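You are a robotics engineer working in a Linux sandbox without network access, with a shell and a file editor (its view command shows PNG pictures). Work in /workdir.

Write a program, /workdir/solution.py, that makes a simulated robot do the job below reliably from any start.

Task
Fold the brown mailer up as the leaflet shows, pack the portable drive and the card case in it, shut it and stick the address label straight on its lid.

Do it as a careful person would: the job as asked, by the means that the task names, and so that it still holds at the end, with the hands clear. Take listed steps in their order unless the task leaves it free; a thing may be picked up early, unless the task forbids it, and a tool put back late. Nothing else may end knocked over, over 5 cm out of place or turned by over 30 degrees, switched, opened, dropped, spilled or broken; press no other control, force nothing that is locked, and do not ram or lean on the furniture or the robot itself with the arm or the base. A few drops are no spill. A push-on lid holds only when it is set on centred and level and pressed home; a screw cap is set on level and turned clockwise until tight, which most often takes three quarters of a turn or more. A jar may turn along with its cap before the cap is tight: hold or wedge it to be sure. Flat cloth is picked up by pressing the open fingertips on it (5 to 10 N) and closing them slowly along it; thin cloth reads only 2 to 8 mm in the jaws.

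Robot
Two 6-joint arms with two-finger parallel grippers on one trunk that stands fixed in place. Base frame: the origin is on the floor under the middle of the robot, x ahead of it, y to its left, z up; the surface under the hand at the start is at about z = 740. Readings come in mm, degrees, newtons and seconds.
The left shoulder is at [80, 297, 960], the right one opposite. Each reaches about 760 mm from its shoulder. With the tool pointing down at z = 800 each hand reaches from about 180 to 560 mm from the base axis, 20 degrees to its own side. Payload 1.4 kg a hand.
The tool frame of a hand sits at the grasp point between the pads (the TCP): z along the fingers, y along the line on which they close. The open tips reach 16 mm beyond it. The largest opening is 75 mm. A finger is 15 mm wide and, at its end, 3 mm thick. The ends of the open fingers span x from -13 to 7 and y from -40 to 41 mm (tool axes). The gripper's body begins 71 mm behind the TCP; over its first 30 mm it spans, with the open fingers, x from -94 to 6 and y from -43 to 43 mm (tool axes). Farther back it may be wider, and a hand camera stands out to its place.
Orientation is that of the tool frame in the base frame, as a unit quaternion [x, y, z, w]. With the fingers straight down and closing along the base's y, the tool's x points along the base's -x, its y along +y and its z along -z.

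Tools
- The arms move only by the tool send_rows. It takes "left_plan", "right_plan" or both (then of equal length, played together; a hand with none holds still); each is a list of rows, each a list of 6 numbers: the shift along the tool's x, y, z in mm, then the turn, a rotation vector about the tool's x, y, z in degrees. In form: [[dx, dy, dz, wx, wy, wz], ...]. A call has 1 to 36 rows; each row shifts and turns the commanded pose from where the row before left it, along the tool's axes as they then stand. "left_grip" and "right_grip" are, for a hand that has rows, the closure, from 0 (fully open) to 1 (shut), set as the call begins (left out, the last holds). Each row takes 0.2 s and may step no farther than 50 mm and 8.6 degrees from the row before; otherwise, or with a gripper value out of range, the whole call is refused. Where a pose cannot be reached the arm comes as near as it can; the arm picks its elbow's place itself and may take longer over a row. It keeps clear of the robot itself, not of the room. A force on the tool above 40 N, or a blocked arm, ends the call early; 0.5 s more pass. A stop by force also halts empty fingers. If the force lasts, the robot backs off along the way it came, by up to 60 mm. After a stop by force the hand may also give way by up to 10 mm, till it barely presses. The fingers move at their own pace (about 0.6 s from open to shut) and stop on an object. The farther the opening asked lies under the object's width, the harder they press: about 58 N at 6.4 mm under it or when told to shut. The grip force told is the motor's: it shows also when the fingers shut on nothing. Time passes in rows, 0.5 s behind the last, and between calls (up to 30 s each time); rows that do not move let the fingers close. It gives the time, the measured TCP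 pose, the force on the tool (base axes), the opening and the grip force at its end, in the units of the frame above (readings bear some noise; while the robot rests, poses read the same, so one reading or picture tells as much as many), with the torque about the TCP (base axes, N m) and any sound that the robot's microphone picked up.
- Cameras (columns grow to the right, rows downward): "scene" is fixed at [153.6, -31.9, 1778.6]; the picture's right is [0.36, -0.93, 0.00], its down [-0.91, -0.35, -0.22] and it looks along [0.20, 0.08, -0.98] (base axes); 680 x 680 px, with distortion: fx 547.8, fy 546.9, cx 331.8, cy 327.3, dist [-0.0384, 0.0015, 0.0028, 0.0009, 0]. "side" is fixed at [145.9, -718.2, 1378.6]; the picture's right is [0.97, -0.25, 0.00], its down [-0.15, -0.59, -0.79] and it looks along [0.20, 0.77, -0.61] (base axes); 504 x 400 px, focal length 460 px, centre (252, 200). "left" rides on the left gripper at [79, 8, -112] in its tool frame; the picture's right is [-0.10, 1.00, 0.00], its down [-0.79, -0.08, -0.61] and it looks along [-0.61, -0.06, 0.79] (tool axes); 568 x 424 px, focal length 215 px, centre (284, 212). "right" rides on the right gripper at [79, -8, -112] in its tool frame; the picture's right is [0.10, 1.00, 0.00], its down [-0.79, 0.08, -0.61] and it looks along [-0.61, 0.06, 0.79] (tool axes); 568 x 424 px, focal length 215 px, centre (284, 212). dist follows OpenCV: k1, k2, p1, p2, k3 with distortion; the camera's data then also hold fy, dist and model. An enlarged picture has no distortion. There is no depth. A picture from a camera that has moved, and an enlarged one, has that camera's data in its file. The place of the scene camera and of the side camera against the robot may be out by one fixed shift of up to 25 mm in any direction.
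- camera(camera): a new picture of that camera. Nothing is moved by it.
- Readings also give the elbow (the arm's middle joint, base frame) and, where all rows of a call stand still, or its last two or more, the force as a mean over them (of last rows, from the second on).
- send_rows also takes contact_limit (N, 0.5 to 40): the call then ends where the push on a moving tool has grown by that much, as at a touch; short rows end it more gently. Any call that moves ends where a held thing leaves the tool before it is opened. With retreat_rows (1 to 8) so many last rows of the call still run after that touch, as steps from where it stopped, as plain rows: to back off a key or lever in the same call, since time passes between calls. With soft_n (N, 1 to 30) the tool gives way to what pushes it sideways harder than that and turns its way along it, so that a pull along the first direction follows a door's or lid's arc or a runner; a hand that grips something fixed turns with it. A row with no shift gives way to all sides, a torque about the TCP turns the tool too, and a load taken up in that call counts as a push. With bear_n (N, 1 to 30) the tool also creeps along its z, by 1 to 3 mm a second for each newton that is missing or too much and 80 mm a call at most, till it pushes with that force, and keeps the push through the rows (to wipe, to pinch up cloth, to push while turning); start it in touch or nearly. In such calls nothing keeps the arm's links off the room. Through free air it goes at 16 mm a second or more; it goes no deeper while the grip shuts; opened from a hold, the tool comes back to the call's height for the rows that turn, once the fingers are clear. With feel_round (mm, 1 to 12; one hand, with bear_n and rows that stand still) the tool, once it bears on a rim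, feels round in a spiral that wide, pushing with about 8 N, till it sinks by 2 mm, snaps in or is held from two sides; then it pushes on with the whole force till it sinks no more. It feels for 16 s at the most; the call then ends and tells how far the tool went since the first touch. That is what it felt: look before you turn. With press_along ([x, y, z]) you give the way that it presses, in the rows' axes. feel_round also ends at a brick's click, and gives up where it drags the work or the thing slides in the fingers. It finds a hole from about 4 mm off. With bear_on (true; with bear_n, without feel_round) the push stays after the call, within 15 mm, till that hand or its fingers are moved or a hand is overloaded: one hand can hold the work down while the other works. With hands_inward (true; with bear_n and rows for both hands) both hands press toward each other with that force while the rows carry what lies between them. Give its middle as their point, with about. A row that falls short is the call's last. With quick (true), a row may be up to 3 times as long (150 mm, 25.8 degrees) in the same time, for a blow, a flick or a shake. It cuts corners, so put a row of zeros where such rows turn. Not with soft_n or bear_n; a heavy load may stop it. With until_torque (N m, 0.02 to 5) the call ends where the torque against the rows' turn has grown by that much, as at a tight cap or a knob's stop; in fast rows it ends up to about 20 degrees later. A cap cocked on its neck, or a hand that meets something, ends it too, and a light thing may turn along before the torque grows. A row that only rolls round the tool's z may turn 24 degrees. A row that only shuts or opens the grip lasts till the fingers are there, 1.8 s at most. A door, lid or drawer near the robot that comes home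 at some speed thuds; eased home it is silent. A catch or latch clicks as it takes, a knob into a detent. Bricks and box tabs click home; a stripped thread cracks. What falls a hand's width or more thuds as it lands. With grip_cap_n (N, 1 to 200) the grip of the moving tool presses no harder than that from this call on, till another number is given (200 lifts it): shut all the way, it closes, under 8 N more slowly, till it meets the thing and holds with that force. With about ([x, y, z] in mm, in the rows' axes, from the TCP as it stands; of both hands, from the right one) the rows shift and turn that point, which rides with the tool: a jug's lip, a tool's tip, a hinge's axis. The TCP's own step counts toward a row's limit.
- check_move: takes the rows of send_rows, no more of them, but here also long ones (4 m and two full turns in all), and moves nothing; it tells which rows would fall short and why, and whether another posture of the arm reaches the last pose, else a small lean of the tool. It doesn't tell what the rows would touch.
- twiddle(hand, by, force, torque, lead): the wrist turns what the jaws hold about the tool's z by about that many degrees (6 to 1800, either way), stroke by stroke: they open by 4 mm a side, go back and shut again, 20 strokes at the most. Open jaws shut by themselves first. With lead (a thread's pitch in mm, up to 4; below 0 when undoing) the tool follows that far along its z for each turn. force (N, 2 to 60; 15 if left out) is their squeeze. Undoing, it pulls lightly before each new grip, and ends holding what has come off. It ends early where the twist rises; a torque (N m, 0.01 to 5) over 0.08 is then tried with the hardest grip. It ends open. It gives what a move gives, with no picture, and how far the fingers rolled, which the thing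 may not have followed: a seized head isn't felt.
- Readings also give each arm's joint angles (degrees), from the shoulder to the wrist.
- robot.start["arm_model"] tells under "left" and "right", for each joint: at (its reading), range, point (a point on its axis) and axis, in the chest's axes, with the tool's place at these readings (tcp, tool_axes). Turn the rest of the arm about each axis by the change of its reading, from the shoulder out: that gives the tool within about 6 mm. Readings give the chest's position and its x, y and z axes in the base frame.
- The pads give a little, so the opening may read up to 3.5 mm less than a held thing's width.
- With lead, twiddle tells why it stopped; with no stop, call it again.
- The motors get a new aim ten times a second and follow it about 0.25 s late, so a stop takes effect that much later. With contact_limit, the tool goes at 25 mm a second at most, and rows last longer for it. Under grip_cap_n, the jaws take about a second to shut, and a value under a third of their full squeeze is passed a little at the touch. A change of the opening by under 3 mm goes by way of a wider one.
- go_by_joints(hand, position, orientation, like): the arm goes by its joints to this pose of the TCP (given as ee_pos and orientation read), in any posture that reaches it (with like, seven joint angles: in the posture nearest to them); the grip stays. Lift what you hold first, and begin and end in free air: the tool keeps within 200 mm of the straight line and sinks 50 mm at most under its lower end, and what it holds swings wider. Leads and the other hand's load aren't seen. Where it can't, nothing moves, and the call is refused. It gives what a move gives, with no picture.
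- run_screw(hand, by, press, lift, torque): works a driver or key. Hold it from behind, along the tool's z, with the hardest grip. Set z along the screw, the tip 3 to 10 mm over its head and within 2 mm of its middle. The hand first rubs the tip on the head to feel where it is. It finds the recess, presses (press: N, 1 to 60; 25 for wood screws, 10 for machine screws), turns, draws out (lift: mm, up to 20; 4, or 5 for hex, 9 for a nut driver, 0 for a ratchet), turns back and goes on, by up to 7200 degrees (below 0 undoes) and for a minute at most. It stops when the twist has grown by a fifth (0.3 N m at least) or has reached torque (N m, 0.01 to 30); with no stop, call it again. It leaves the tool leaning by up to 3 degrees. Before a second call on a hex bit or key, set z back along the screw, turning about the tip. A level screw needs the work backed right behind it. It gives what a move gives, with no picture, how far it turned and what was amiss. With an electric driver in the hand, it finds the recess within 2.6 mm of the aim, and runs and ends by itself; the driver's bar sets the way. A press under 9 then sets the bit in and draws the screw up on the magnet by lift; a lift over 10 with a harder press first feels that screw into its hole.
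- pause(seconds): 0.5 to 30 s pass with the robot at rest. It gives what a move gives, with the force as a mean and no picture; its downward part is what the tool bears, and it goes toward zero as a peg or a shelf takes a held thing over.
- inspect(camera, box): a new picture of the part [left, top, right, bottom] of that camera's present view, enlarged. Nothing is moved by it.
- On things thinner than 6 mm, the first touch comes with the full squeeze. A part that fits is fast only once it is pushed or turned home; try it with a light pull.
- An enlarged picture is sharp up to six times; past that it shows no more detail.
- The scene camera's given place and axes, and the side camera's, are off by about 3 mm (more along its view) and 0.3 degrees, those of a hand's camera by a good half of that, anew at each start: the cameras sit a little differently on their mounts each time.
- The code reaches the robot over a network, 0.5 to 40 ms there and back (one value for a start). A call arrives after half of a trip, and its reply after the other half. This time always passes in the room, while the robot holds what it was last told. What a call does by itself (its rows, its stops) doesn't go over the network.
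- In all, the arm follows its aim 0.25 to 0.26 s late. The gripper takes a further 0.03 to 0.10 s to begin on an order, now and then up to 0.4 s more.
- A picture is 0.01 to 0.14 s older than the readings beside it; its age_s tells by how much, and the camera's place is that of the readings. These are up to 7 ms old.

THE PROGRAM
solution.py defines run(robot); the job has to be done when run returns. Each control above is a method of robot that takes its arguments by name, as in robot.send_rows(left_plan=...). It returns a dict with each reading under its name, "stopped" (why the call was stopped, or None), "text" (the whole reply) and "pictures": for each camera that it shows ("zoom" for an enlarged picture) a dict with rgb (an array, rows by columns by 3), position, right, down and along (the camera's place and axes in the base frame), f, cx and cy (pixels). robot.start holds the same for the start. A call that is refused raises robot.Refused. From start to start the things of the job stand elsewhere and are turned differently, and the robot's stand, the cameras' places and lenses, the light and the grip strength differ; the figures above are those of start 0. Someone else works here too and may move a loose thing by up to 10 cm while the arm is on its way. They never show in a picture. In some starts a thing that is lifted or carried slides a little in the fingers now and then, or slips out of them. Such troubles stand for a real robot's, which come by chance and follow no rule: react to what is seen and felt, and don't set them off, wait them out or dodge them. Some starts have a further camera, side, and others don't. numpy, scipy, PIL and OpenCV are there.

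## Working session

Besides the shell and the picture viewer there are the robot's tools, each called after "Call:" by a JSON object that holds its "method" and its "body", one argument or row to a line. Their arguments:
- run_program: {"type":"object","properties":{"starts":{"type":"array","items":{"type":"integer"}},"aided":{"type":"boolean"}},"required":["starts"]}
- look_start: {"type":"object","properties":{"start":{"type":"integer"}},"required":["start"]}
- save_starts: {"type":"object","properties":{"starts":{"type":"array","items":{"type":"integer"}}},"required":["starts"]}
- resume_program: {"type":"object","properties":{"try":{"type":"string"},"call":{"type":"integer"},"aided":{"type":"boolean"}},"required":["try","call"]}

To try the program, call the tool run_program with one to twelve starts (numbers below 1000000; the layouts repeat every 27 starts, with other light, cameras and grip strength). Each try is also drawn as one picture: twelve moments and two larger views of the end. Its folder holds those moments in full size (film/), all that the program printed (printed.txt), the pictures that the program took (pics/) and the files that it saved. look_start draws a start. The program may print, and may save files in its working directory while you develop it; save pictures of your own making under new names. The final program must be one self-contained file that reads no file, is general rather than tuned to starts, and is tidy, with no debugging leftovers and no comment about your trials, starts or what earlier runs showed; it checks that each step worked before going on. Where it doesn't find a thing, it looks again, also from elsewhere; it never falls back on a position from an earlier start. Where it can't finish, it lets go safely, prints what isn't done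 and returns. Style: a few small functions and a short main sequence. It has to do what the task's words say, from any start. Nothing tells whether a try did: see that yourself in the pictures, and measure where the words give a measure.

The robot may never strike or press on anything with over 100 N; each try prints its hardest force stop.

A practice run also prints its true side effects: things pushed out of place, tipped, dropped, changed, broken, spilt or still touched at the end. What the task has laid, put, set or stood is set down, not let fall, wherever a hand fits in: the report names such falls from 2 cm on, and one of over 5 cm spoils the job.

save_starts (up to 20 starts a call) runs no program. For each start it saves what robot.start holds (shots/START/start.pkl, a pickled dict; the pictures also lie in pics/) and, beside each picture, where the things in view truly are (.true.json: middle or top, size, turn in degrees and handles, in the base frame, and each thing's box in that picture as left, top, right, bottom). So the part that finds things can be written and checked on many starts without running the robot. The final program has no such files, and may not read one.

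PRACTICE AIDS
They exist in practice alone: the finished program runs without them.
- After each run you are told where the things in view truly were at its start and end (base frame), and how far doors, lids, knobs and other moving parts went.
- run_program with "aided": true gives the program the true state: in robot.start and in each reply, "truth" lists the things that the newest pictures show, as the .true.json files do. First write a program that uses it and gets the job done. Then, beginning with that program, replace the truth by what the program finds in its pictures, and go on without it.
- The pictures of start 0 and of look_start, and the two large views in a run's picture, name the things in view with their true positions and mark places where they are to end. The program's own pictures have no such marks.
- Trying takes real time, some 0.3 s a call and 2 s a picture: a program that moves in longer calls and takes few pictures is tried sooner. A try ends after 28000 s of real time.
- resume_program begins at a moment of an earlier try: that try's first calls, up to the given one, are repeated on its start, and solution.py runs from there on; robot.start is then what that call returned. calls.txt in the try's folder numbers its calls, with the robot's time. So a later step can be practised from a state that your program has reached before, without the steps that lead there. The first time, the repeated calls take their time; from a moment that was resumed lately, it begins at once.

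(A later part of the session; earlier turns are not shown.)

```bash
cd /workdir; ls; ls dev; wc -l dev/[a-h]_*.py; df -h . | tail -1
```

```text
build.py
cal.pkl
dev
dev_ctx8
ed.py
geo.py
leaf.pkl
m.png
m2.png
mk.sh
mont.py
p.sh
pics
rect.py
runs
shots
show.py
solution.py
start0
t.py
t2.py
t3.py
tab.py
v.py
a_geom.py
b_see.py
c_arm.py
d_rig.py
design.py
dry.py
e1.py
e2.py
e3.py
e3b.py
e4.py
e5.py
e6.py
e_bench.py
f_fold.py
g_lid.py
h_main.py
l1.py
l2.py
l3.py
lab.py
lib0.py
mock.py
reach.py
stages.py
util.py
x1.py
x2.py
x3.py
x4.py
x5.py
x6.py
x7.py
x8.py
x9.py
y1.py
y2.py
y3.py
y4.py
y5.py
y6.py
z1.py
z2.py
z_dev.py
  168 dev/a_geom.py
  182 dev/b_see.py
  167 dev/c_arm.py
  204 dev/d_rig.py
  306 dev/e_bench.py
  255 dev/f_fold.py
  250 dev/g_lid.py
   18 dev/h_main.py
 1550 total
/dev/vda        252G  3.1G   79G   4% /
```

```bash
cd /workdir; cat dev/a_geom.py dev/c_arm.py
```

```text
"""Folds a roll-end mailer, packs it, shuts it and labels it. Units: mm, degrees, newtons."""
import re
from itertools import accumulate, product

import cv2
import numpy as np
from scipy.linalg import block_diag
from scipy.spatial.transform import Rotation

# ---------------------------------------------------------------- frames

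X, Y, Z = np.eye(3)
TABLE = 740.0
SIDE = {"left": 1, "right": -1}
HAND = {1: "left", -1: "right"}
DOWN = np.diag([-1.0, 1.0, -1.0])


def vec(*values):
    return np.array(values, float)


def unit(v):
    return v / np.maximum(np.linalg.norm(v, axis=-1, keepdims=True), 1e-9)


def sind(a):
    return np.sin(np.radians(a))


def cosd(a):
    return np.cos(np.radians(a))


def wrap(a, period=360.0):
    return (a + period / 2) % period - period / 2


def turn(vector):
    """Rotation matrix of a rotation vector."""
    return cv2.Rodrigues(np.radians(np.asarray(vector, float)))[0]


def turn_of(R):
    return np.degrees(Rotation.from_matrix(R[:3, :3]).as_rotvec())


def pose(p=(0, 0, 0), R=np.eye(3)):
    T = np.eye(4)
    T[:3, :3], T[:3, 3] = R, p
    return T


def inv(T):
    return pose(-T[:3, :3].T @ T[:3, 3], T[:3, :3].T)


def apply(T, points):
    return np.asarray(points, float) @ T[:3, :3].T + T[:3, 3]


def about(point, vector):
    R = turn(vector)
    return pose(point - R @ point, R)


def on_table(x, y, heading):
    return pose((x, y, TABLE), turn(Z * heading))


def heading_of(T):
    return np.degrees(np.arctan2(T[1, 0], T[0, 0]))


# ---------------------------------------------------------------- the mailer's pattern
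# Mailer frame: origin under the middle of the floor, x toward the lid, y to the left, z up.

HALF = 1.25
DEPTH, WIDTH, HEIGHT = 61.5, 98.3, 63.0
EAR, WING, LID = 95.0, 87.2, 120.0


def mirrored(half):
    return half + [(x, -y) for x, y in half[::-1]]


def pattern():
    """Each panel's parent, a point on its crease, the crease's axis and its outline when flat."""
    panels = {
        "floor": (None, (0, 0), X, mirrored([(-DEPTH, WIDTH), (DEPTH, WIDTH)])),
        "front": ("floor", (-DEPTH, 0), Y,
                  mirrored([(-113, 0.1), (-116, 7.5), (-123.7, 10.5), (-123.7, EAR), (-DEPTH, EAR)])),
        "back": ("floor", (DEPTH, 0), -Y, mirrored([(DEPTH, EAR), (124.6, EAR)])),
        "lid": ("back", (124.6, 0), -Y, mirrored([(124.6, WING), (244.6, WING)])),
        "flap": ("lid", (244.6, 0), -Y,
                 mirrored([(244.6, 83), (279, 83), (287.5, 81.3), (294.6, 76.6), (299.3, 69.4), (301, 61)])),
    }
    ear = [(64.5, EAR), (64.5, 147.5), (68.3, 151.5), (106, 151.5), (119.5, 126), (121.7, EAR)]
    wing = [(127.5, WING), (128.6, 95), (133, 104.5), (140, 114), (150, 123), (162, 131.5), (178, 141.2),
            (218.6, 141.2), (238, WING)]

    def strip(*half):
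        return list(half) + [(-x, y) for x, y in half[::-1]]

    sided = {
        "front ear": ("front", EAR, [(-x, y) for x, y in ear]),
        "back ear": ("back", EAR, ear),
        "wing": ("lid", WING, wing),
        "outer": ("floor", WIDTH, strip((61, WIDTH), (62.7, 104), (62.7, 161.3))),
        "top": ("outer", 161.3, strip((58.5, 161.3), (58.3, 168))),
        "inner": ("top", 168, strip((58.3, 168), (55.3, 228.3), (44, 228.3), (42, 231.5), (22, 231.5), (20, 228.3))),
    }
    for s in (1, -1):
        for name, (parent, crease, outline) in sided.items():
            panels[name, s] = (parent if parent in panels else (parent, s), (0, s * crease), s * X,
                               [(x, s * y) for x, y in outline])
    return {name: (parent, vec(*crease, HALF), axis, np.array([(x, y, HALF) for x, y in outline]))
            for name, (parent, crease, axis, outline) in panels.items()}


PANELS = pattern()


def folded(angles):
    """Pose of each panel in the mailer frame for these crease angles."""
    poses = {None: np.eye(4)}
    for name, (parent, crease, axis, _) in PANELS.items():
        poses[name] = poses[parent] @ about(crease, axis * angles.get(name, 0.0))
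    return poses


def inside(outline, points):
    a, b = outline[:, None, :2], np.roll(outline, 1, 0)[:, None, :2]
    x, y = points[:, 0], points[:, 1]
    spans = (a[..., 1] > y) != (b[..., 1] > y)
    cut = a[..., 0] + (y - a[..., 1]) * (b[..., 0] - a[..., 0]) / (b[..., 1] - a[..., 1] + 1e-12)
    return (spans & (x < cut)).sum(0) % 2 == 1


def rim_samples(outline, spacing=5.0):
    """Points along an outline, and the outward direction at each."""
    ahead = np.roll(outline, -1, 0)
    sense = np.sign(np.cross(outline, ahead)[:, 2].sum())
    points, outward = [], []
    for a, b in zip(outline, ahead):
        n = int(np.linalg.norm(b - a) / spacing)
        points += [a + (b - a) * (i + 0.5) / n for i in range(n)]
        outward += [sense * np.cross(unit(b - a), Z)] * n
    return np.array(points), np.array(outward)


RIMS = {name: rim_samples(panel[3]) for name, panel in PANELS.items()}


def covered(poses, eye, points, before=np.inf, skip=None):
    """Which rays from the eye through the points meet a panel (with before: that far ahead of the point)."""
    hit = np.zeros(len(points), bool)
    reach = np.linalg.norm(points - eye, axis=1)
    for name, panel in PANELS.items():
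        if name != skip:
            T = inv(poses[name])
            e, p = apply(T, eye), apply(T, points)
            t = (HALF - e[2]) / (p[:, 2] - e[2] + 1e-9)
            near = (t > 0) & (((1 - t) * reach > before) | np.isinf(before))
            hit |= near & inside(panel[3], e + t[:, None] * (p - e))
    return hit




# ---------------------------------------------------------------- the arms

class Stuck(Exception):
    """A step could not be brought to its end."""


class Beaten(Exception):
    """A step has failed again and again."""


def need(condition, reason, failure=Stuck):
    if not condition:
        raise failure(reason)


WRIST = vec(44.1, 0, 166.3)
TIP = vec(0, 0, 16)
BAR = vec(6, 0, -57)
AXES = (2, 1, 1, 1, 0, 2)
STIFFNESS = vec(250, 450, 300, 18, 14, 7) * 1000 * np.radians(1) ** 2
LIMITS = np.array([(-140, 140), (-88, 118), (16, 175), (-88, 88), (-88, 88), (-118, 118)], float)


def hand(x, y, z, heading=0.0, lean_x=0.0, lean_y=0.0):
    """A tool pose by its fingertips' place, the heading of the fingers' broad side and the hand's lean."""
    R = turn((-lean_y, lean_x, 0)) @ turn(Z * heading) @ DOWN
    return pose(vec(x, y, z) - R @ TIP, R)


def hand_values(T):
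    up = -T[:3, 2]
    lean = unit(up[:2]) * np.degrees(np.arccos(np.clip(up[2], -1, 1)))
    return vec(*apply(T, TIP), heading_of(turn((lean[1], -lean[0], 0)) @ T[:3, :3] @ DOWN), *lean)


def joints_for(s, T):
    """Joint angles (azimuth, shoulder, elbow, pitch, yaw, roll) that put hand s at the poses T."""
    wrist = T[:, :3, 3] - T[:, :3, :3] @ WRIST - vec(60, 300 * s, 960)
    azimuth = np.degrees(np.arctan2(wrist[:, 1], wrist[:, 0]))
    M = Rotation.from_euler("z", -azimuth[:, None], degrees=True).as_matrix() @ T[:, :3, :3]
    pitch = np.degrees(np.arctan2(M[:, 0, 2], M[:, 2, 2])) % 360
    yaw = -np.degrees(np.arcsin(np.clip(M[:, 1, 2], -1, 1)))
    roll = np.degrees(np.arctan2(M[:, 1, 0], M[:, 1, 1]))
    out, up = np.hypot(wrist[:, 0], wrist[:, 1]) - 20 - 74 * sind(pitch), wrist[:, 2] - 74 * cosd(pitch)
    reach = np.hypot(out, up)
    bend = np.degrees(np.arccos(np.clip((reach ** 2 - 264 ** 2 - 252.25 ** 2) / (2 * 264 * 252.25), -1, 1)))
    shoulder = np.degrees(np.arctan2(out, up) - np.arctan2(252.25 * sind(bend), 264 + 252.25 * cosd(bend)))
    elbow = bend + 13.76 - np.maximum(reach - 516.25, 0)
    return np.stack([azimuth, shoulder, elbow, pitch - shoulder - bend - 13.76, yaw, roll], 1)


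def joint_room(s, T):
    """How far the joints stay from their ends at each of the poses T."""
    q = joints_for(s, np.array(T))
    return np.minimum(q - LIMITS[:, 0], LIMITS[:, 1] - q).min(1)


def frames_of(s, q):
    steps = [pose((60, 300 * s, 960), turn(Z * q[0])), pose(20 * X, turn(Y * q[1])),
             pose(264 * Z, turn(Y * (q[2] - 13.76))), pose(252.25 * Z, turn(Y * (q[3] + 13.76))),
             pose(74 * Z, turn(X * q[4])), pose(R=turn(Z * q[5]))]
    return list(accumulate(steps, np.matmul))


def joint_frames(s, T):
    return frames_of(s, joints_for(s, T[None])[0])


def feasible(s, T):
    """T, or where a joint is at its end, the pose that turns about the fingertips as that joint demands."""
    tip = apply(T, TIP)
    for _ in range(40):
        q = joints_for(s, T[None])[0]
        if joint_room(s, [T])[0] >= 0:
            return T
        if q[2] < LIMITS[2, 0]:
            T = about(tip, 0.5 * unit(np.cross(T[:3, 2], tip - vec(60, 300 * s, 960)))) @ T
        else:
            T = frames_of(s, np.clip(q, LIMITS[:, 0] + 0.3, LIMITS[:, 1] - 0.3))[-1] @ pose(WRIST)
            T = pose(tip - apply(T, TIP)) @ T
    raise Stuck(f"a pose lies beyond the {HAND[s]} arm's reach")


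def twist(axis, point, centre):
    return np.r_[np.radians(np.cross(axis, centre - point)), axis]


# What an arm's readings may miss: joint offsets, sag, shift and tilt of its mount, shift of its camera.
FAULT_MEAN = {s: np.zeros(19) for s in (1, -1)}
FAULT_SIGMA = np.r_[1, 1, 1, 2, 1.2, 1.5, 0.3, 0.3, 1, 0.5, 0.5, 7, 3, 3, 0.6, 0.8, 1.5, 1.5, 1.5]


def fault_effects(s, T, camera=False):
    """How each fault shifts and turns the tool (or its camera) about the TCP."""
    frames, tcp = joint_frames(s, T), T[:3, 3]
    weight = apply(T, (-54, 0, -126))
    joints = [twist(F[:3, axis], F[:3, 3], tcp) for F, axis in zip(frames, AXES)]
    sag = [j * (np.cross(F[:3, 3] - weight, Z) @ j[3:]) / 100 for F, j in zip(frames[1:], joints[1:])]
    tilt = [twist(axis, frames[0][:3, 3], tcp) for axis in (X, Y)]
    return np.vstack([joints, sag, np.eye(3, 6), tilt, np.c_[T[:3, :3].T * camera, np.zeros((3, 3))]]).T


def nudged(T, change, centre):
    return pose(change[:3]) @ about(centre, change[3:]) @ T


def give(s, T, force, point):
    """How far the command must lie beyond pose T (shift and turn) to push with this force at this point."""
    joints = np.array([twist(F[:3, axis], F[:3, 3], point) for F, axis in zip(joint_frames(s, T), AXES)])
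    return (joints[:, :3] @ force / STIFFNESS) @ joints


def corners(x, y, z):
    return np.array(list(product(x, y, z)), float)


def hand_parts(s, opening):
    """Corner points, in the tool frame, of convex parts that together hold the hand; the last two are its camera."""
    sections = [(16, -6, 2.5), (-14, -32, 7), (-35, -50, 15), (-52, -95, 23), (-72, -95, 38)]
    parts = []
    for side in (1, -1):
        rings = [corners((6, x), (side * opening / 2, side * (opening / 2 + t)), [z]) for z, x, t in sections]
        parts += [np.vstack(rings[:3]), np.vstack(rings[2:])]
    return parts + [corners((-95, 6), (-50, 50), (-71, -101)), corners((-80, -8), (-36, 36), (-101, -200)),
                    corners((-10, 80), (-5 + 5 * s, 5 + 5 * s), (-125, -142)),
                    corners((72, 103), (8 * s - 14, 8 * s + 14), (-112, -144))]


# The upper arm, the forearm, the wrist and its motor, each in the frame of its joint.
LINKS = [(1, corners((-45, 45), (-45, 45), (-45, 309))), (2, corners((-38, 38), (-38, 38), (-38, 285))),
         (3, corners((-32, 32), (-38, 38), (-32, 106))), (3, corners((-102, -25), (-31, 31), (25, 106)))]


def arm_parts(s, T, opening):
    frames = joint_frames(s, T)
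    return [apply(T, part) for part in hand_parts(s, opening)] + [apply(frames[i], part) for i, part in LINKS]


CHEST = corners((-100, 150), (-400, 400), (860, 897))


def room(s, poses):
    """The least of the joints' room (degrees) and a third of the arm's distance from the chest, at each pose."""
    gaps = []
    for T in poses:
        parts = np.array(arm_parts(s, T, 0)[4:])[[0, 1, 2, 3, 5, 6, 7]]
        skin = (parts[:, None] + parts[:, :, None]) / 2
        gaps.append(np.maximum(skin - CHEST.max(0), CHEST.min(0) - skin).max(-1).min())
    return np.minimum(joint_room(s, poses), np.array(gaps) / 3)


def roomiest(s, options, poses_of, wanted=6.0):
    """The first option whose poses all leave the arm the room wanted, else the one that leaves it most."""
    rooms = []
    for option in options:
        rooms.append(room(s, poses_of(option)).min())
        if rooms[-1] >= wanted:
            break
    return options[np.argmax(rooms)]


def within_reach(s, T, axis=Y, wanted=6.0):
    """T, turned about this axis through the fingertips by as little as the arm needs."""
    poses = [about(apply(T, TIP), axis * lean) @ T for lean in sorted(range(-30, 31, 2), key=abs)]
    return roomiest(s, poses, lambda option: [option], wanted)
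```

```bash
cd /workdir; cat dev/b_see.py dev/d_rig.py
```

```text
# ---------------------------------------------------------------- pictures

# A tint: the weights of the logarithms of red, green and blue, and a faint and a clear contrast in that sum.
CARD, PAPER = ((1, 0, -1), 0.1, 0.4), ((1.5, 0, -0.5), 0.0, 0.4)
THINGS = {"drive": ((92, 54, 2, 17), ((-1, 0, 1), 0.25, 0.75)),
          "card case": ((72, 46, 2, 16), ((0.5, 0.5, -1), 0.4, 0.9)),
          "label": ((90, 70, 75, 75), ((0, 0.5, 0.5), 0.3, 1.1))}
LEAFLET = 208.5
SLOTS, PACKING_LEANS = {"drive": (4, -28), "card case": (4, 35)}, (-28, -36)


class View:
    """A picture with its camera; self.T places the camera in the base frame."""

    def __init__(self, picture):
        self.rgb = picture["rgb"]
        axes = np.stack([picture["right"], picture["down"], picture["along"]], 1)
        self.T = pose(picture["position"], Rotation.from_matrix(axes).as_matrix())
        self.f = vec(picture["f"], picture.get("fy", picture["f"]))
        self.centre = vec(picture["cx"], picture["cy"]) - 0.5
        self.dist = picture.get("dist", np.zeros(5))
        self.log = np.log(cv2.GaussianBlur(self.rgb.astype(np.float32), (0, 0), 0.7) + 6)
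        self.warmth = self.log[..., 0] - self.log[..., 2]
        self.clear = np.ones(self.rgb.shape[:2], np.float32)

    def pixels(self, seen):
        """Pixels of points given in the camera's own frame."""
        x, y = (seen[..., i] / np.maximum(seen[..., 2], 1.0) for i in (0, 1))
        k1, k2, p1, p2, k3 = self.dist
        r = np.minimum(x * x + y * y, 2.0)
        gain = 1 + k1 * r + k2 * r ** 2 + k3 * r ** 3
        bent = [x * gain + 2 * p1 * x * y + p2 * (r + 2 * x * x), y * gain + p1 * (r + 2 * y * y) + 2 * p2 * x * y]
        return np.stack(bent, -1) * self.f + self.centre

    def project(self, points):
        return self.pixels(apply(inv(self.T), points))

    def hide(self, parts, margin):
        """Marks the pixels that these convex parts cover as not to be trusted."""
        for part in parts:
            seen = apply(inv(self.T), part)
            if (seen[:, 2] > 20).sum() > 2:
                hull = cv2.convexHull(np.clip(self.pixels(seen[seen[:, 2] > 20]), -5e3, 5e3).astype(np.int32))
                cv2.fillConvexPoly(self.clear, hull, 0)
                cv2.polylines(self.clear, [hull], True, 0, 2 * margin)

    def sample(self, image, pixels):
        grid = np.clip(pixels, -1e4, 1e4).astype(np.float32)
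        return cv2.remap(image, grid[..., 0], grid[..., 1], cv2.INTER_LINEAR, borderValue=0)


def outline_points(angles, eye):
    """The points of the mailer's outline as seen from the eye: (panel, points when flat, outward directions)."""
    poses, parts = folded(angles), []
    for name, (points, outward) in RIMS.items():
        T = poses[name]
        rays = unit(points - apply(inv(T), eye))
        across = unit(np.cross(rays, np.cross(Z, outward)))
        across *= np.sign(np.sum(across * outward, 1))[:, None]
        edge = points + HALF * np.sign(across[:, 2:]) * Z
        free = ~covered(poses, eye, apply(T, edge + 4 * across))
        free &= covered(poses, eye, apply(T, edge - 4 * across))
        if free.any():
            parts.append((name, edge[free], across[free]))
    return parts


def place_parts(parts, angles, offset=0.0):
    poses = folded(angles)
    return np.vstack([apply(poses[name], edge + offset * across) for name, edge, across in parts])


def find_edges(view, at, normal, span):
    """Along each normal: how far off the step from card to no card lies, and whether there is one."""
    steps = np.arange(-span - 2, span + 2.01, 0.5)
    line = at[:, None] + steps[:, None] * normal[:, None]
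    profile = view.sample(view.warmth, line)
    drop = profile[:, :-8] - profile[:, 8:]
    drop[(drop > 1.3)] = 0
    best = np.argmax(drop * (1 - 0.3 * np.abs(steps[4:-4]) / span), 1)
    rows = np.arange(len(at))[:, None]
    window = profile[rows, best[:, None] + np.arange(9)]
    slope = np.maximum(window[:, :-1] - window[:, 1:], 0) ** 2 + 1e-12
    shift = steps[best] + 0.25 + 0.5 * (slope @ np.arange(8)) / slope.sum(1)
    visible = view.sample(view.clear, line).min(1) > 0.99
    return shift, visible & (drop[rows[:, 0], best] > 0.2), visible


def fit_outline(views, model, prior, spans, start):
    """Fits model(x) -> (the mailer's pose in each camera, crease angles) to the outline; x has mean 0 and this prior.

    Returns x, its covariance and the share of the outline in view that was found where the model has it."""
    x, firmness = np.array(start, float), np.linalg.inv(prior)
    for span in spans:
        places, angles = model(x)
        matches, in_view = [], 0
        for view, T in zip(views, places):
            parts = outline_points(angles, inv(T)[:3, 3])
            at = view.pixels(apply(T, place_parts(parts, angles)))
            normal = unit(view.pixels(apply(T, place_parts(parts, angles, 1.0))) - at)
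            shift, good, visible = find_edges(view, at, normal, span)
            matches.append((view, parts, good, normal, np.sum(at * normal, 1) + shift))
            in_view += visible.sum()

        def misses(y):
            places, angles = model(y)
            return np.concatenate([(np.sum(v.pixels(apply(T, place_parts(parts, angles))) * normal, 1) - aim)[good]
                                   for (v, parts, good, normal, aim), T in zip(matches, places)])

        miss = misses(x)
        J = np.stack([(misses(x + 0.1 * d) - miss) / 0.1 for d in np.eye(len(x))], 1)
        step = np.zeros(len(x))
        for scale in (span / 2, span / 3, span / 4, span / 4):
            weight = 0.5 / (1 + ((miss + J @ step) / scale) ** 2) ** 2
            information = J.T @ (weight[:, None] * J) + firmness
            step = -np.linalg.solve(information, J.T @ (weight * miss) + firmness @ x)
        x = x + step
    return x, np.linalg.inv(information), np.sum(np.abs(miss + J @ step) < 1.2) / max(in_view, 20)


def search(view, tint, inner, outer, centre, spans, steps):
    """Tries a shape at all places (x, y, heading) of a grid. Returns the share of its outline that shows
    its colour at the inner points and not at the outer ones, and the place where that share is greatest."""
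    weights, faint, clear = tint
    image = view.log @ np.float32(weights)
    xs, ys, headings = (c + np.arange(-(span // step), span // step + 1) * step
                        for c, span, step in zip(centre, spans, steps))
    places, found = corners(xs, ys, [TABLE]), []
    for heading in headings:
        a, b = (view.project(places[:, None] + points @ turn(Z * heading).T) for points in (inner, outer))
        trust = view.sample(view.clear, a) * view.sample(view.clear, b)
        contrast = np.clip((view.sample(image, a) - view.sample(image, b) - faint) / (clear - faint), -0.3, 1.3)
        share = np.sum(trust * np.tanh(1.5 * contrast), 1) / np.maximum(trust.sum(1), 0.6 * len(inner))
        found.append((share.max(), (*places[share.argmax(), :2], heading)))
    return max(found)


def find_mailer(view, place, angles, spans):
    for margin, steps in ((11, (12, 12, 4)), (5, (4, 4, 1.5))):
        parts = outline_points(angles, apply(inv(on_table(*place)), view.T[:3, 3]))
        if not parts:
            return 0.0, place
        inner, outer = (place_parts(parts, angles, offset)[::3] for offset in (-margin, margin))
        share, place = search(view, CARD, inner, outer, place, spans, steps)
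        spans = np.multiply(steps, 1.5)
    return share, vec(*place)


def find_blank(view, angles):
    return find_mailer(view, (350, 0, 0), angles, (180, 250, 48))


def block_outline(size, eye, margin):
    """Points just inside and just outside the outline of a block (length, width, bottom, top) seen from the eye."""
    inner, outer = [], []
    for axis, sign, along in product((0, 1), (1, -1), np.linspace(-0.36, 0.36, 7)):
        out, edge = np.eye(3)[axis] * sign, np.eye(3)[1 - axis] * along * size[1 - axis]
        edge = edge + out * size[axis] / 2 + Z * (size[2] if eye @ out > size[axis] / 2 else size[3])
        inner.append(edge - min(margin, 4) * out)
        outer.append(edge + margin * out)
    return np.array(inner), np.array(outer)


def find_block(view, thing, place, spans, lift=0.0):
    size, tint = THINGS[thing]
    size = np.add(size, (0, 0, lift, lift))
    for margin, steps in ((9, (6, 6, 12)), (4, (2, 2, 3)), (2.5, (0.7, 0.7, 1))):
        eye = apply(inv(on_table(*place)), view.T[:3, 3])
        flat = size if margin < 9 else (*size[:2], np.mean(size[2:]), np.mean(size[2:]))
        blur = 2 * np.linalg.norm(eye) / view.f[0]
        share, place = search(view, tint, *block_outline(flat, eye, max(margin, blur)), place, spans, steps)
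        spans = np.multiply(steps, 2)
    return share, vec(*place)


def find_leaflet(view):
    """The middle of the foot of the leaflet, which leans at the back of the bench."""
    up = vec(sind(14), 0, cosd(14))
    edge = [(y * Y, up) for y in np.linspace(-200, 200, 24)]
    edge += [(LEAFLET * s * Y + h * up, -s * Y) for s in HAND for h in np.linspace(10, 200, 12)]
    edge, inward = np.array(edge).transpose(1, 0, 2)
    return search(view, PAPER, edge + 5 * inward, edge - 5 * inward, (700, -100, 0), (170, 190, 0), (3, 3, 1))


# ---------------------------------------------------------------- the robot, and what it believes

FAULTS = {1: slice(0, 19), -1: slice(19, 38), "scene": slice(38, 44), "mailer": slice(44, 47)}
FAR = 50.0


class Rig:
    """Moves the hands to true poses; keeps one Gaussian belief about the arms' faults, the scene camera's
    and the mailer's place, and refines it with every picture."""

    def __init__(self, robot):
        self.robot, self.reply = robot, robot.start
        self.scene = View(robot.start["pictures"]["scene"])
        self.aim = {s: self.reading(s) for s in HAND}
        self.mean = np.r_[FAULT_MEAN[1], FAULT_MEAN[-1], np.zeros(9)]
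        self.cov = np.diag(np.r_[FAULT_SIGMA, FAULT_SIGMA, 12, 12, 12, 0.3, 0.3, 0.3, 30, 30, 10] ** 2)
        self.angles = {name: 0.0 for name in PANELS if name != "floor"}
        self.clicks, self.rests, self.unsure, self.places = 0, {}, set(), {}

    @property
    def mailer(self):
        return on_table(*self.mean[FAULTS["mailer"]])

    def reading(self, s):
        quaternion = self.reply[HAND[s] + "_orientation"]
        return pose(self.reply[HAND[s] + "_ee_pos"], Rotation.from_quat(quaternion).as_matrix())

    def opening(self, s):
        return self.reply[HAND[s] + "_grip_width"]

    def load(self, s):
        return self.reply[HAND[s] + "_wrist_force"][2]

    def corrected(self, s, T, sign=1):
        return nudged(T, sign * fault_effects(s, T) @ self.mean[FAULTS[s]], T[:3, 3])

    def where(self, s):
        return self.corrected(s, self.reading(s))

    def aimed(self, s):
        return self.corrected(s, self.aim[s])

    def at(self, s, x, y, z, heading=0.0, lean_x=0.0, lean_y=0.0):
        """A pose in the mailer's frame, given as for the left hand and mirrored for the right."""
        return within_reach(s, self.mailer @ hand(x, s * y, z, s * heading, lean_x, s * lean_y), self.mailer[:3, 1])

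    def row_poses(self, paths, step):
        """Poses, row by row, through each hand's waypoints; the hands pass their waypoints together."""
        last = {s: hand_values(self.aim[s]) for s in paths}
        poses = {s: [] for s in paths}
        for i in range(max(map(len, paths.values()))):
            goal = {s: hand_values(path[min(i, len(path) - 1)]) for s, path in paths.items()}
            change = np.array([goal[s] - last[s] for s in paths])
            turning = np.hypot(change[:, 3], np.linalg.norm(change[:, 4:], axis=1)).max()
            n = int(max(np.linalg.norm(change[:, :3], axis=1).max() / step, turning / 6.5)) + 1
            for s in paths:
                poses[s] += [feasible(s, hand(*values)) for values in np.linspace(last[s], goal[s], n + 1)[1:]]
            last = goal
        return poses

    def play(self, poses, **orders):
        """Sends one call's rows. Returns why they were stopped, if they were."""
        for s, path in poses.items():
            rows = [inv(a) @ b for a, b in zip([self.aim[s]] + path, path)]
            orders[HAND[s] + "_plan"] = [np.r_[row[:3, 3], turn_of(row)].round(4).tolist() for row in rows]
        pressed = {s: self.reading(s) for s in HAND if self.load(s) > 10}
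        try:
            self.reply = self.robot.send_rows(**orders)
        except self.robot.Refused as refusal:
            raise Stuck(str(refusal))
        self.aim.update({s: path[-1] for s, path in poses.items()})
        self.clicks += self.reply["text"].count("click")
        if self.reply["stopped"] or "out of reach" in self.reply["text"]:
            self.aim, self.unsure = {s: pressed.get(s, self.reading(s)) for s in HAND}, set(HAND)
            return self.reply["stopped"] or "a hand fell short of its aim"

    def move(self, paths, step=40, grip=None, wait=0, carrying=False, **orders):
        """Takes each hand along its path in rows of this many mm, after setting its grip."""
        poses = self.row_poses({s: [self.corrected(s, T, -1) for T in path] for s, path in paths.items()}, step)
        for s in paths:
            poses[s] += [poses[s][-1]] * wait
            if grip is not None:
                orders[HAND[s] + "_grip"] = float(grip)
        idle, slips = {s: [self.aim[s]] for s in HAND if s not in paths}, 0
        while any(poses.values()):
            stop = self.play({s: path[:36] for s, path in poses.items()}, **orders)
            if not stop:
                poses = {s: path[36:] for s, path in poses.items()}
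            elif "left the tool" in stop and not carrying and slips < 3:
                row, slips = int(re.search(r"row (\d+)|$", stop)[1] or 1), slips + 1
                poses = self.row_poses({**idle, **{s: path[min(row, len(path)) - 1:] for s, path in poses.items()}}, 12)
            else:
                raise Stuck(stop)

    def reach(self, s, T, **options):
        """Moves to T in free air, and makes up for what the joints' friction leaves."""
        self.move({s: [T]}, **options)
        for _ in range(2):
            short = apply(T, TIP) - apply(self.where(s), TIP)
            if np.linalg.norm(short) > 2:
                self.move({s: [pose(0.8 * short) @ self.aimed(s)]}, step=3, carrying=options.get("carrying", False))

    def grip(self, s, closure, force=200):
        aims = dict(self.aim)
        if self.play({s: [self.aim[s]] * 5}, grip_cap_n=force, **{HAND[s] + "_grip": float(closure)}):
            self.play(self.row_poses({s: [T] for s, T in aims.items()}, 12))

    def touch(self, s, T, start=7.0, lowest=-9.0, stride=2.0):
        """Lowers the hand from above T till it bears on something. Returns T at the height of that touch."""
        for height in np.arange(start, lowest, -stride):
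            self.move({s: [pose(height * Z) @ T]}, step=15)
            if self.load(s) > 4.5:
                break
        return pose((self.where(s)[2, 3] - T[2, 3]) * Z) @ T

    def pushing(self, s, T, force, part=TIP):
        """The aim at which this part of the hand, held at T, presses with this force (mailer's axes, mirrored)."""
        point = apply(T, part)
        return nudged(T, give(s, T, self.mailer[:3, :3] @ (vec(1, s, 1) * force), point), point)

    def bearing(self, s, force, inward=0.0):
        """The aim at which a hand that rests on the mailer presses it down."""
        T, part = self.rests[s]
        return self.pushing(s, T, (0, -inward, -force), part)

    def settle(self, s):
        """After a stop the command is not known; in free air it is where the hand is."""
        if s in self.unsure:
            self.aim[s] = self.reading(s)
            self.unsure.discard(s)

    def view(self, camera, centre=None, radius=None):
        """A new picture of a hand's camera or of the scene camera, which may be enlarged round a point."""
        name = HAND.get(camera, camera)
        if radius and camera == "scene":
            half = radius * self.scene.f[0] / np.linalg.norm(centre - self.scene.T[:3, 3])
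            middle = np.clip(self.scene.project(centre), half, np.array(self.scene.rgb.shape[1::-1]) - half)
            box = np.r_[middle - half, middle + half].round().astype(int).tolist()
            view = View(self.robot.inspect(camera=name, box=box)["pictures"]["zoom"])
        else:
            view = View(self.robot.camera(camera=name)["pictures"][name])
        view.camera, view.read = camera, view.T
        view.pivot = (self.reading(camera) if camera in HAND else view.T)[:3, 3]
        view.effects = np.zeros((6, len(self.mean)))
        view.effects[:, FAULTS[camera]] = fault_effects(camera, self.reading(camera), True) if camera in HAND else np.eye(6)
        view.T = nudged(view.read, view.effects @ self.mean, view.pivot)
        for s in HAND:
            parts = arm_parts(s, self.where(s), self.opening(s))
            view.hide(parts[:6] if s == camera else parts, 5)
        view.hide([CHEST], 5)
        return view

    def first_guess(self, views, angles):
        """Searches each view for the mailer. Returns the shifts of the cameras and of the mailer that explain it."""
        believed = self.mean[FAULTS["mailer"]]
        found = [find_mailer(view, believed, angles, (120, 120, 20)) for view in views]
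        best = max(zip(found, views), key=lambda f: f[0][0] + 0.2 * (f[1].camera == "scene"))[0][1]
        shifts = []
        for view, (share, place) in zip(views, found):
            D = on_table(*best) @ inv(on_table(*place)) if share > 0.3 else np.eye(4)
            shifts += [apply(D, view.pivot) - view.pivot, turn_of(D)]
        return np.concatenate(shifts + [best - believed])

    def fit(self, views, guesses, moved):
        """The best fit among the guesses: the share of the outline found, the new belief and the crease angles."""
        cov = self.cov.copy()
        cov[FAULTS["mailer"], FAULTS["mailer"]] += np.diag([moved, moved, moved / 3]) ** 2
        H = np.vstack([view.effects for view in views] + [np.eye(len(cov))[FAULTS["mailer"]]])
        play = [vec(0.8, 0.8, 0.8, 0.35, 0.35, 0.25) * (1 if view.camera in HAND else 0.05) for view in views]
        spread = H @ cov @ H.T + np.diag(np.r_[np.concatenate(play), 0, 0, 0] ** 2)
        bent = [12.0 if any(name in guess for guess in guesses) else 1.0 for name in self.angles]
        prior, gain = block_diag(spread, np.diag(bent) ** 2), cov @ H.T @ np.linalg.inv(spread)
        expected, n = H @ self.mean, len(H)
        start, fits = np.zeros(len(prior)), []
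        if moved >= FAR:
            start[:n] = self.first_guess(views, {**self.angles, **guesses[0]})
        for guess in guesses:
            angles = {**self.angles, **guess}

            def model(x):
                z = expected + x[:n]
                places = [inv(nudged(v.read, z[6 * i:6 * i + 6], v.pivot)) @ on_table(*z[-3:]) for i, v in enumerate(views)]
                return places, {name: angle + change for (name, angle), change in zip(angles.items(), x[n:])}

            x, left, share = fit_outline(views, model, prior, (20, 12, 7, 4, 2.5, 2), start)
            fits.append((share, self.mean + gain @ x[:n], cov - gain @ (spread - left[:n, :n]) @ gain.T, model(x)[1]))
        return max(fits, key=lambda fit: fit[0])

    def look(self, cameras, *guesses, moved=3.0):
        """Fits the mailer to new pictures. It may have moved by so much, and the creases that the guesses name
        may be far off their last angles. Tells whether it was found."""
        centre = apply(self.mailer, (np.interp(self.angles["back"], (0, 90), (90, 20)), 0, 40))
        views = [self.view(camera, centre, 320) for camera in cameras]
        fits = [self.fit(views, guesses or [{}], moved)]
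        if fits[0][0] < 0.6 and moved < FAR:
            share, *belief = self.fit(views, guesses or [{}], FAR)
            fits.append((share - 0.08, *belief))
        share, *belief = max(fits, key=lambda fit: fit[0])
        if share > 0.45:
            self.mean, self.cov, self.angles = belief
        self.views, self.share = views, share
        return share > 0.45
```

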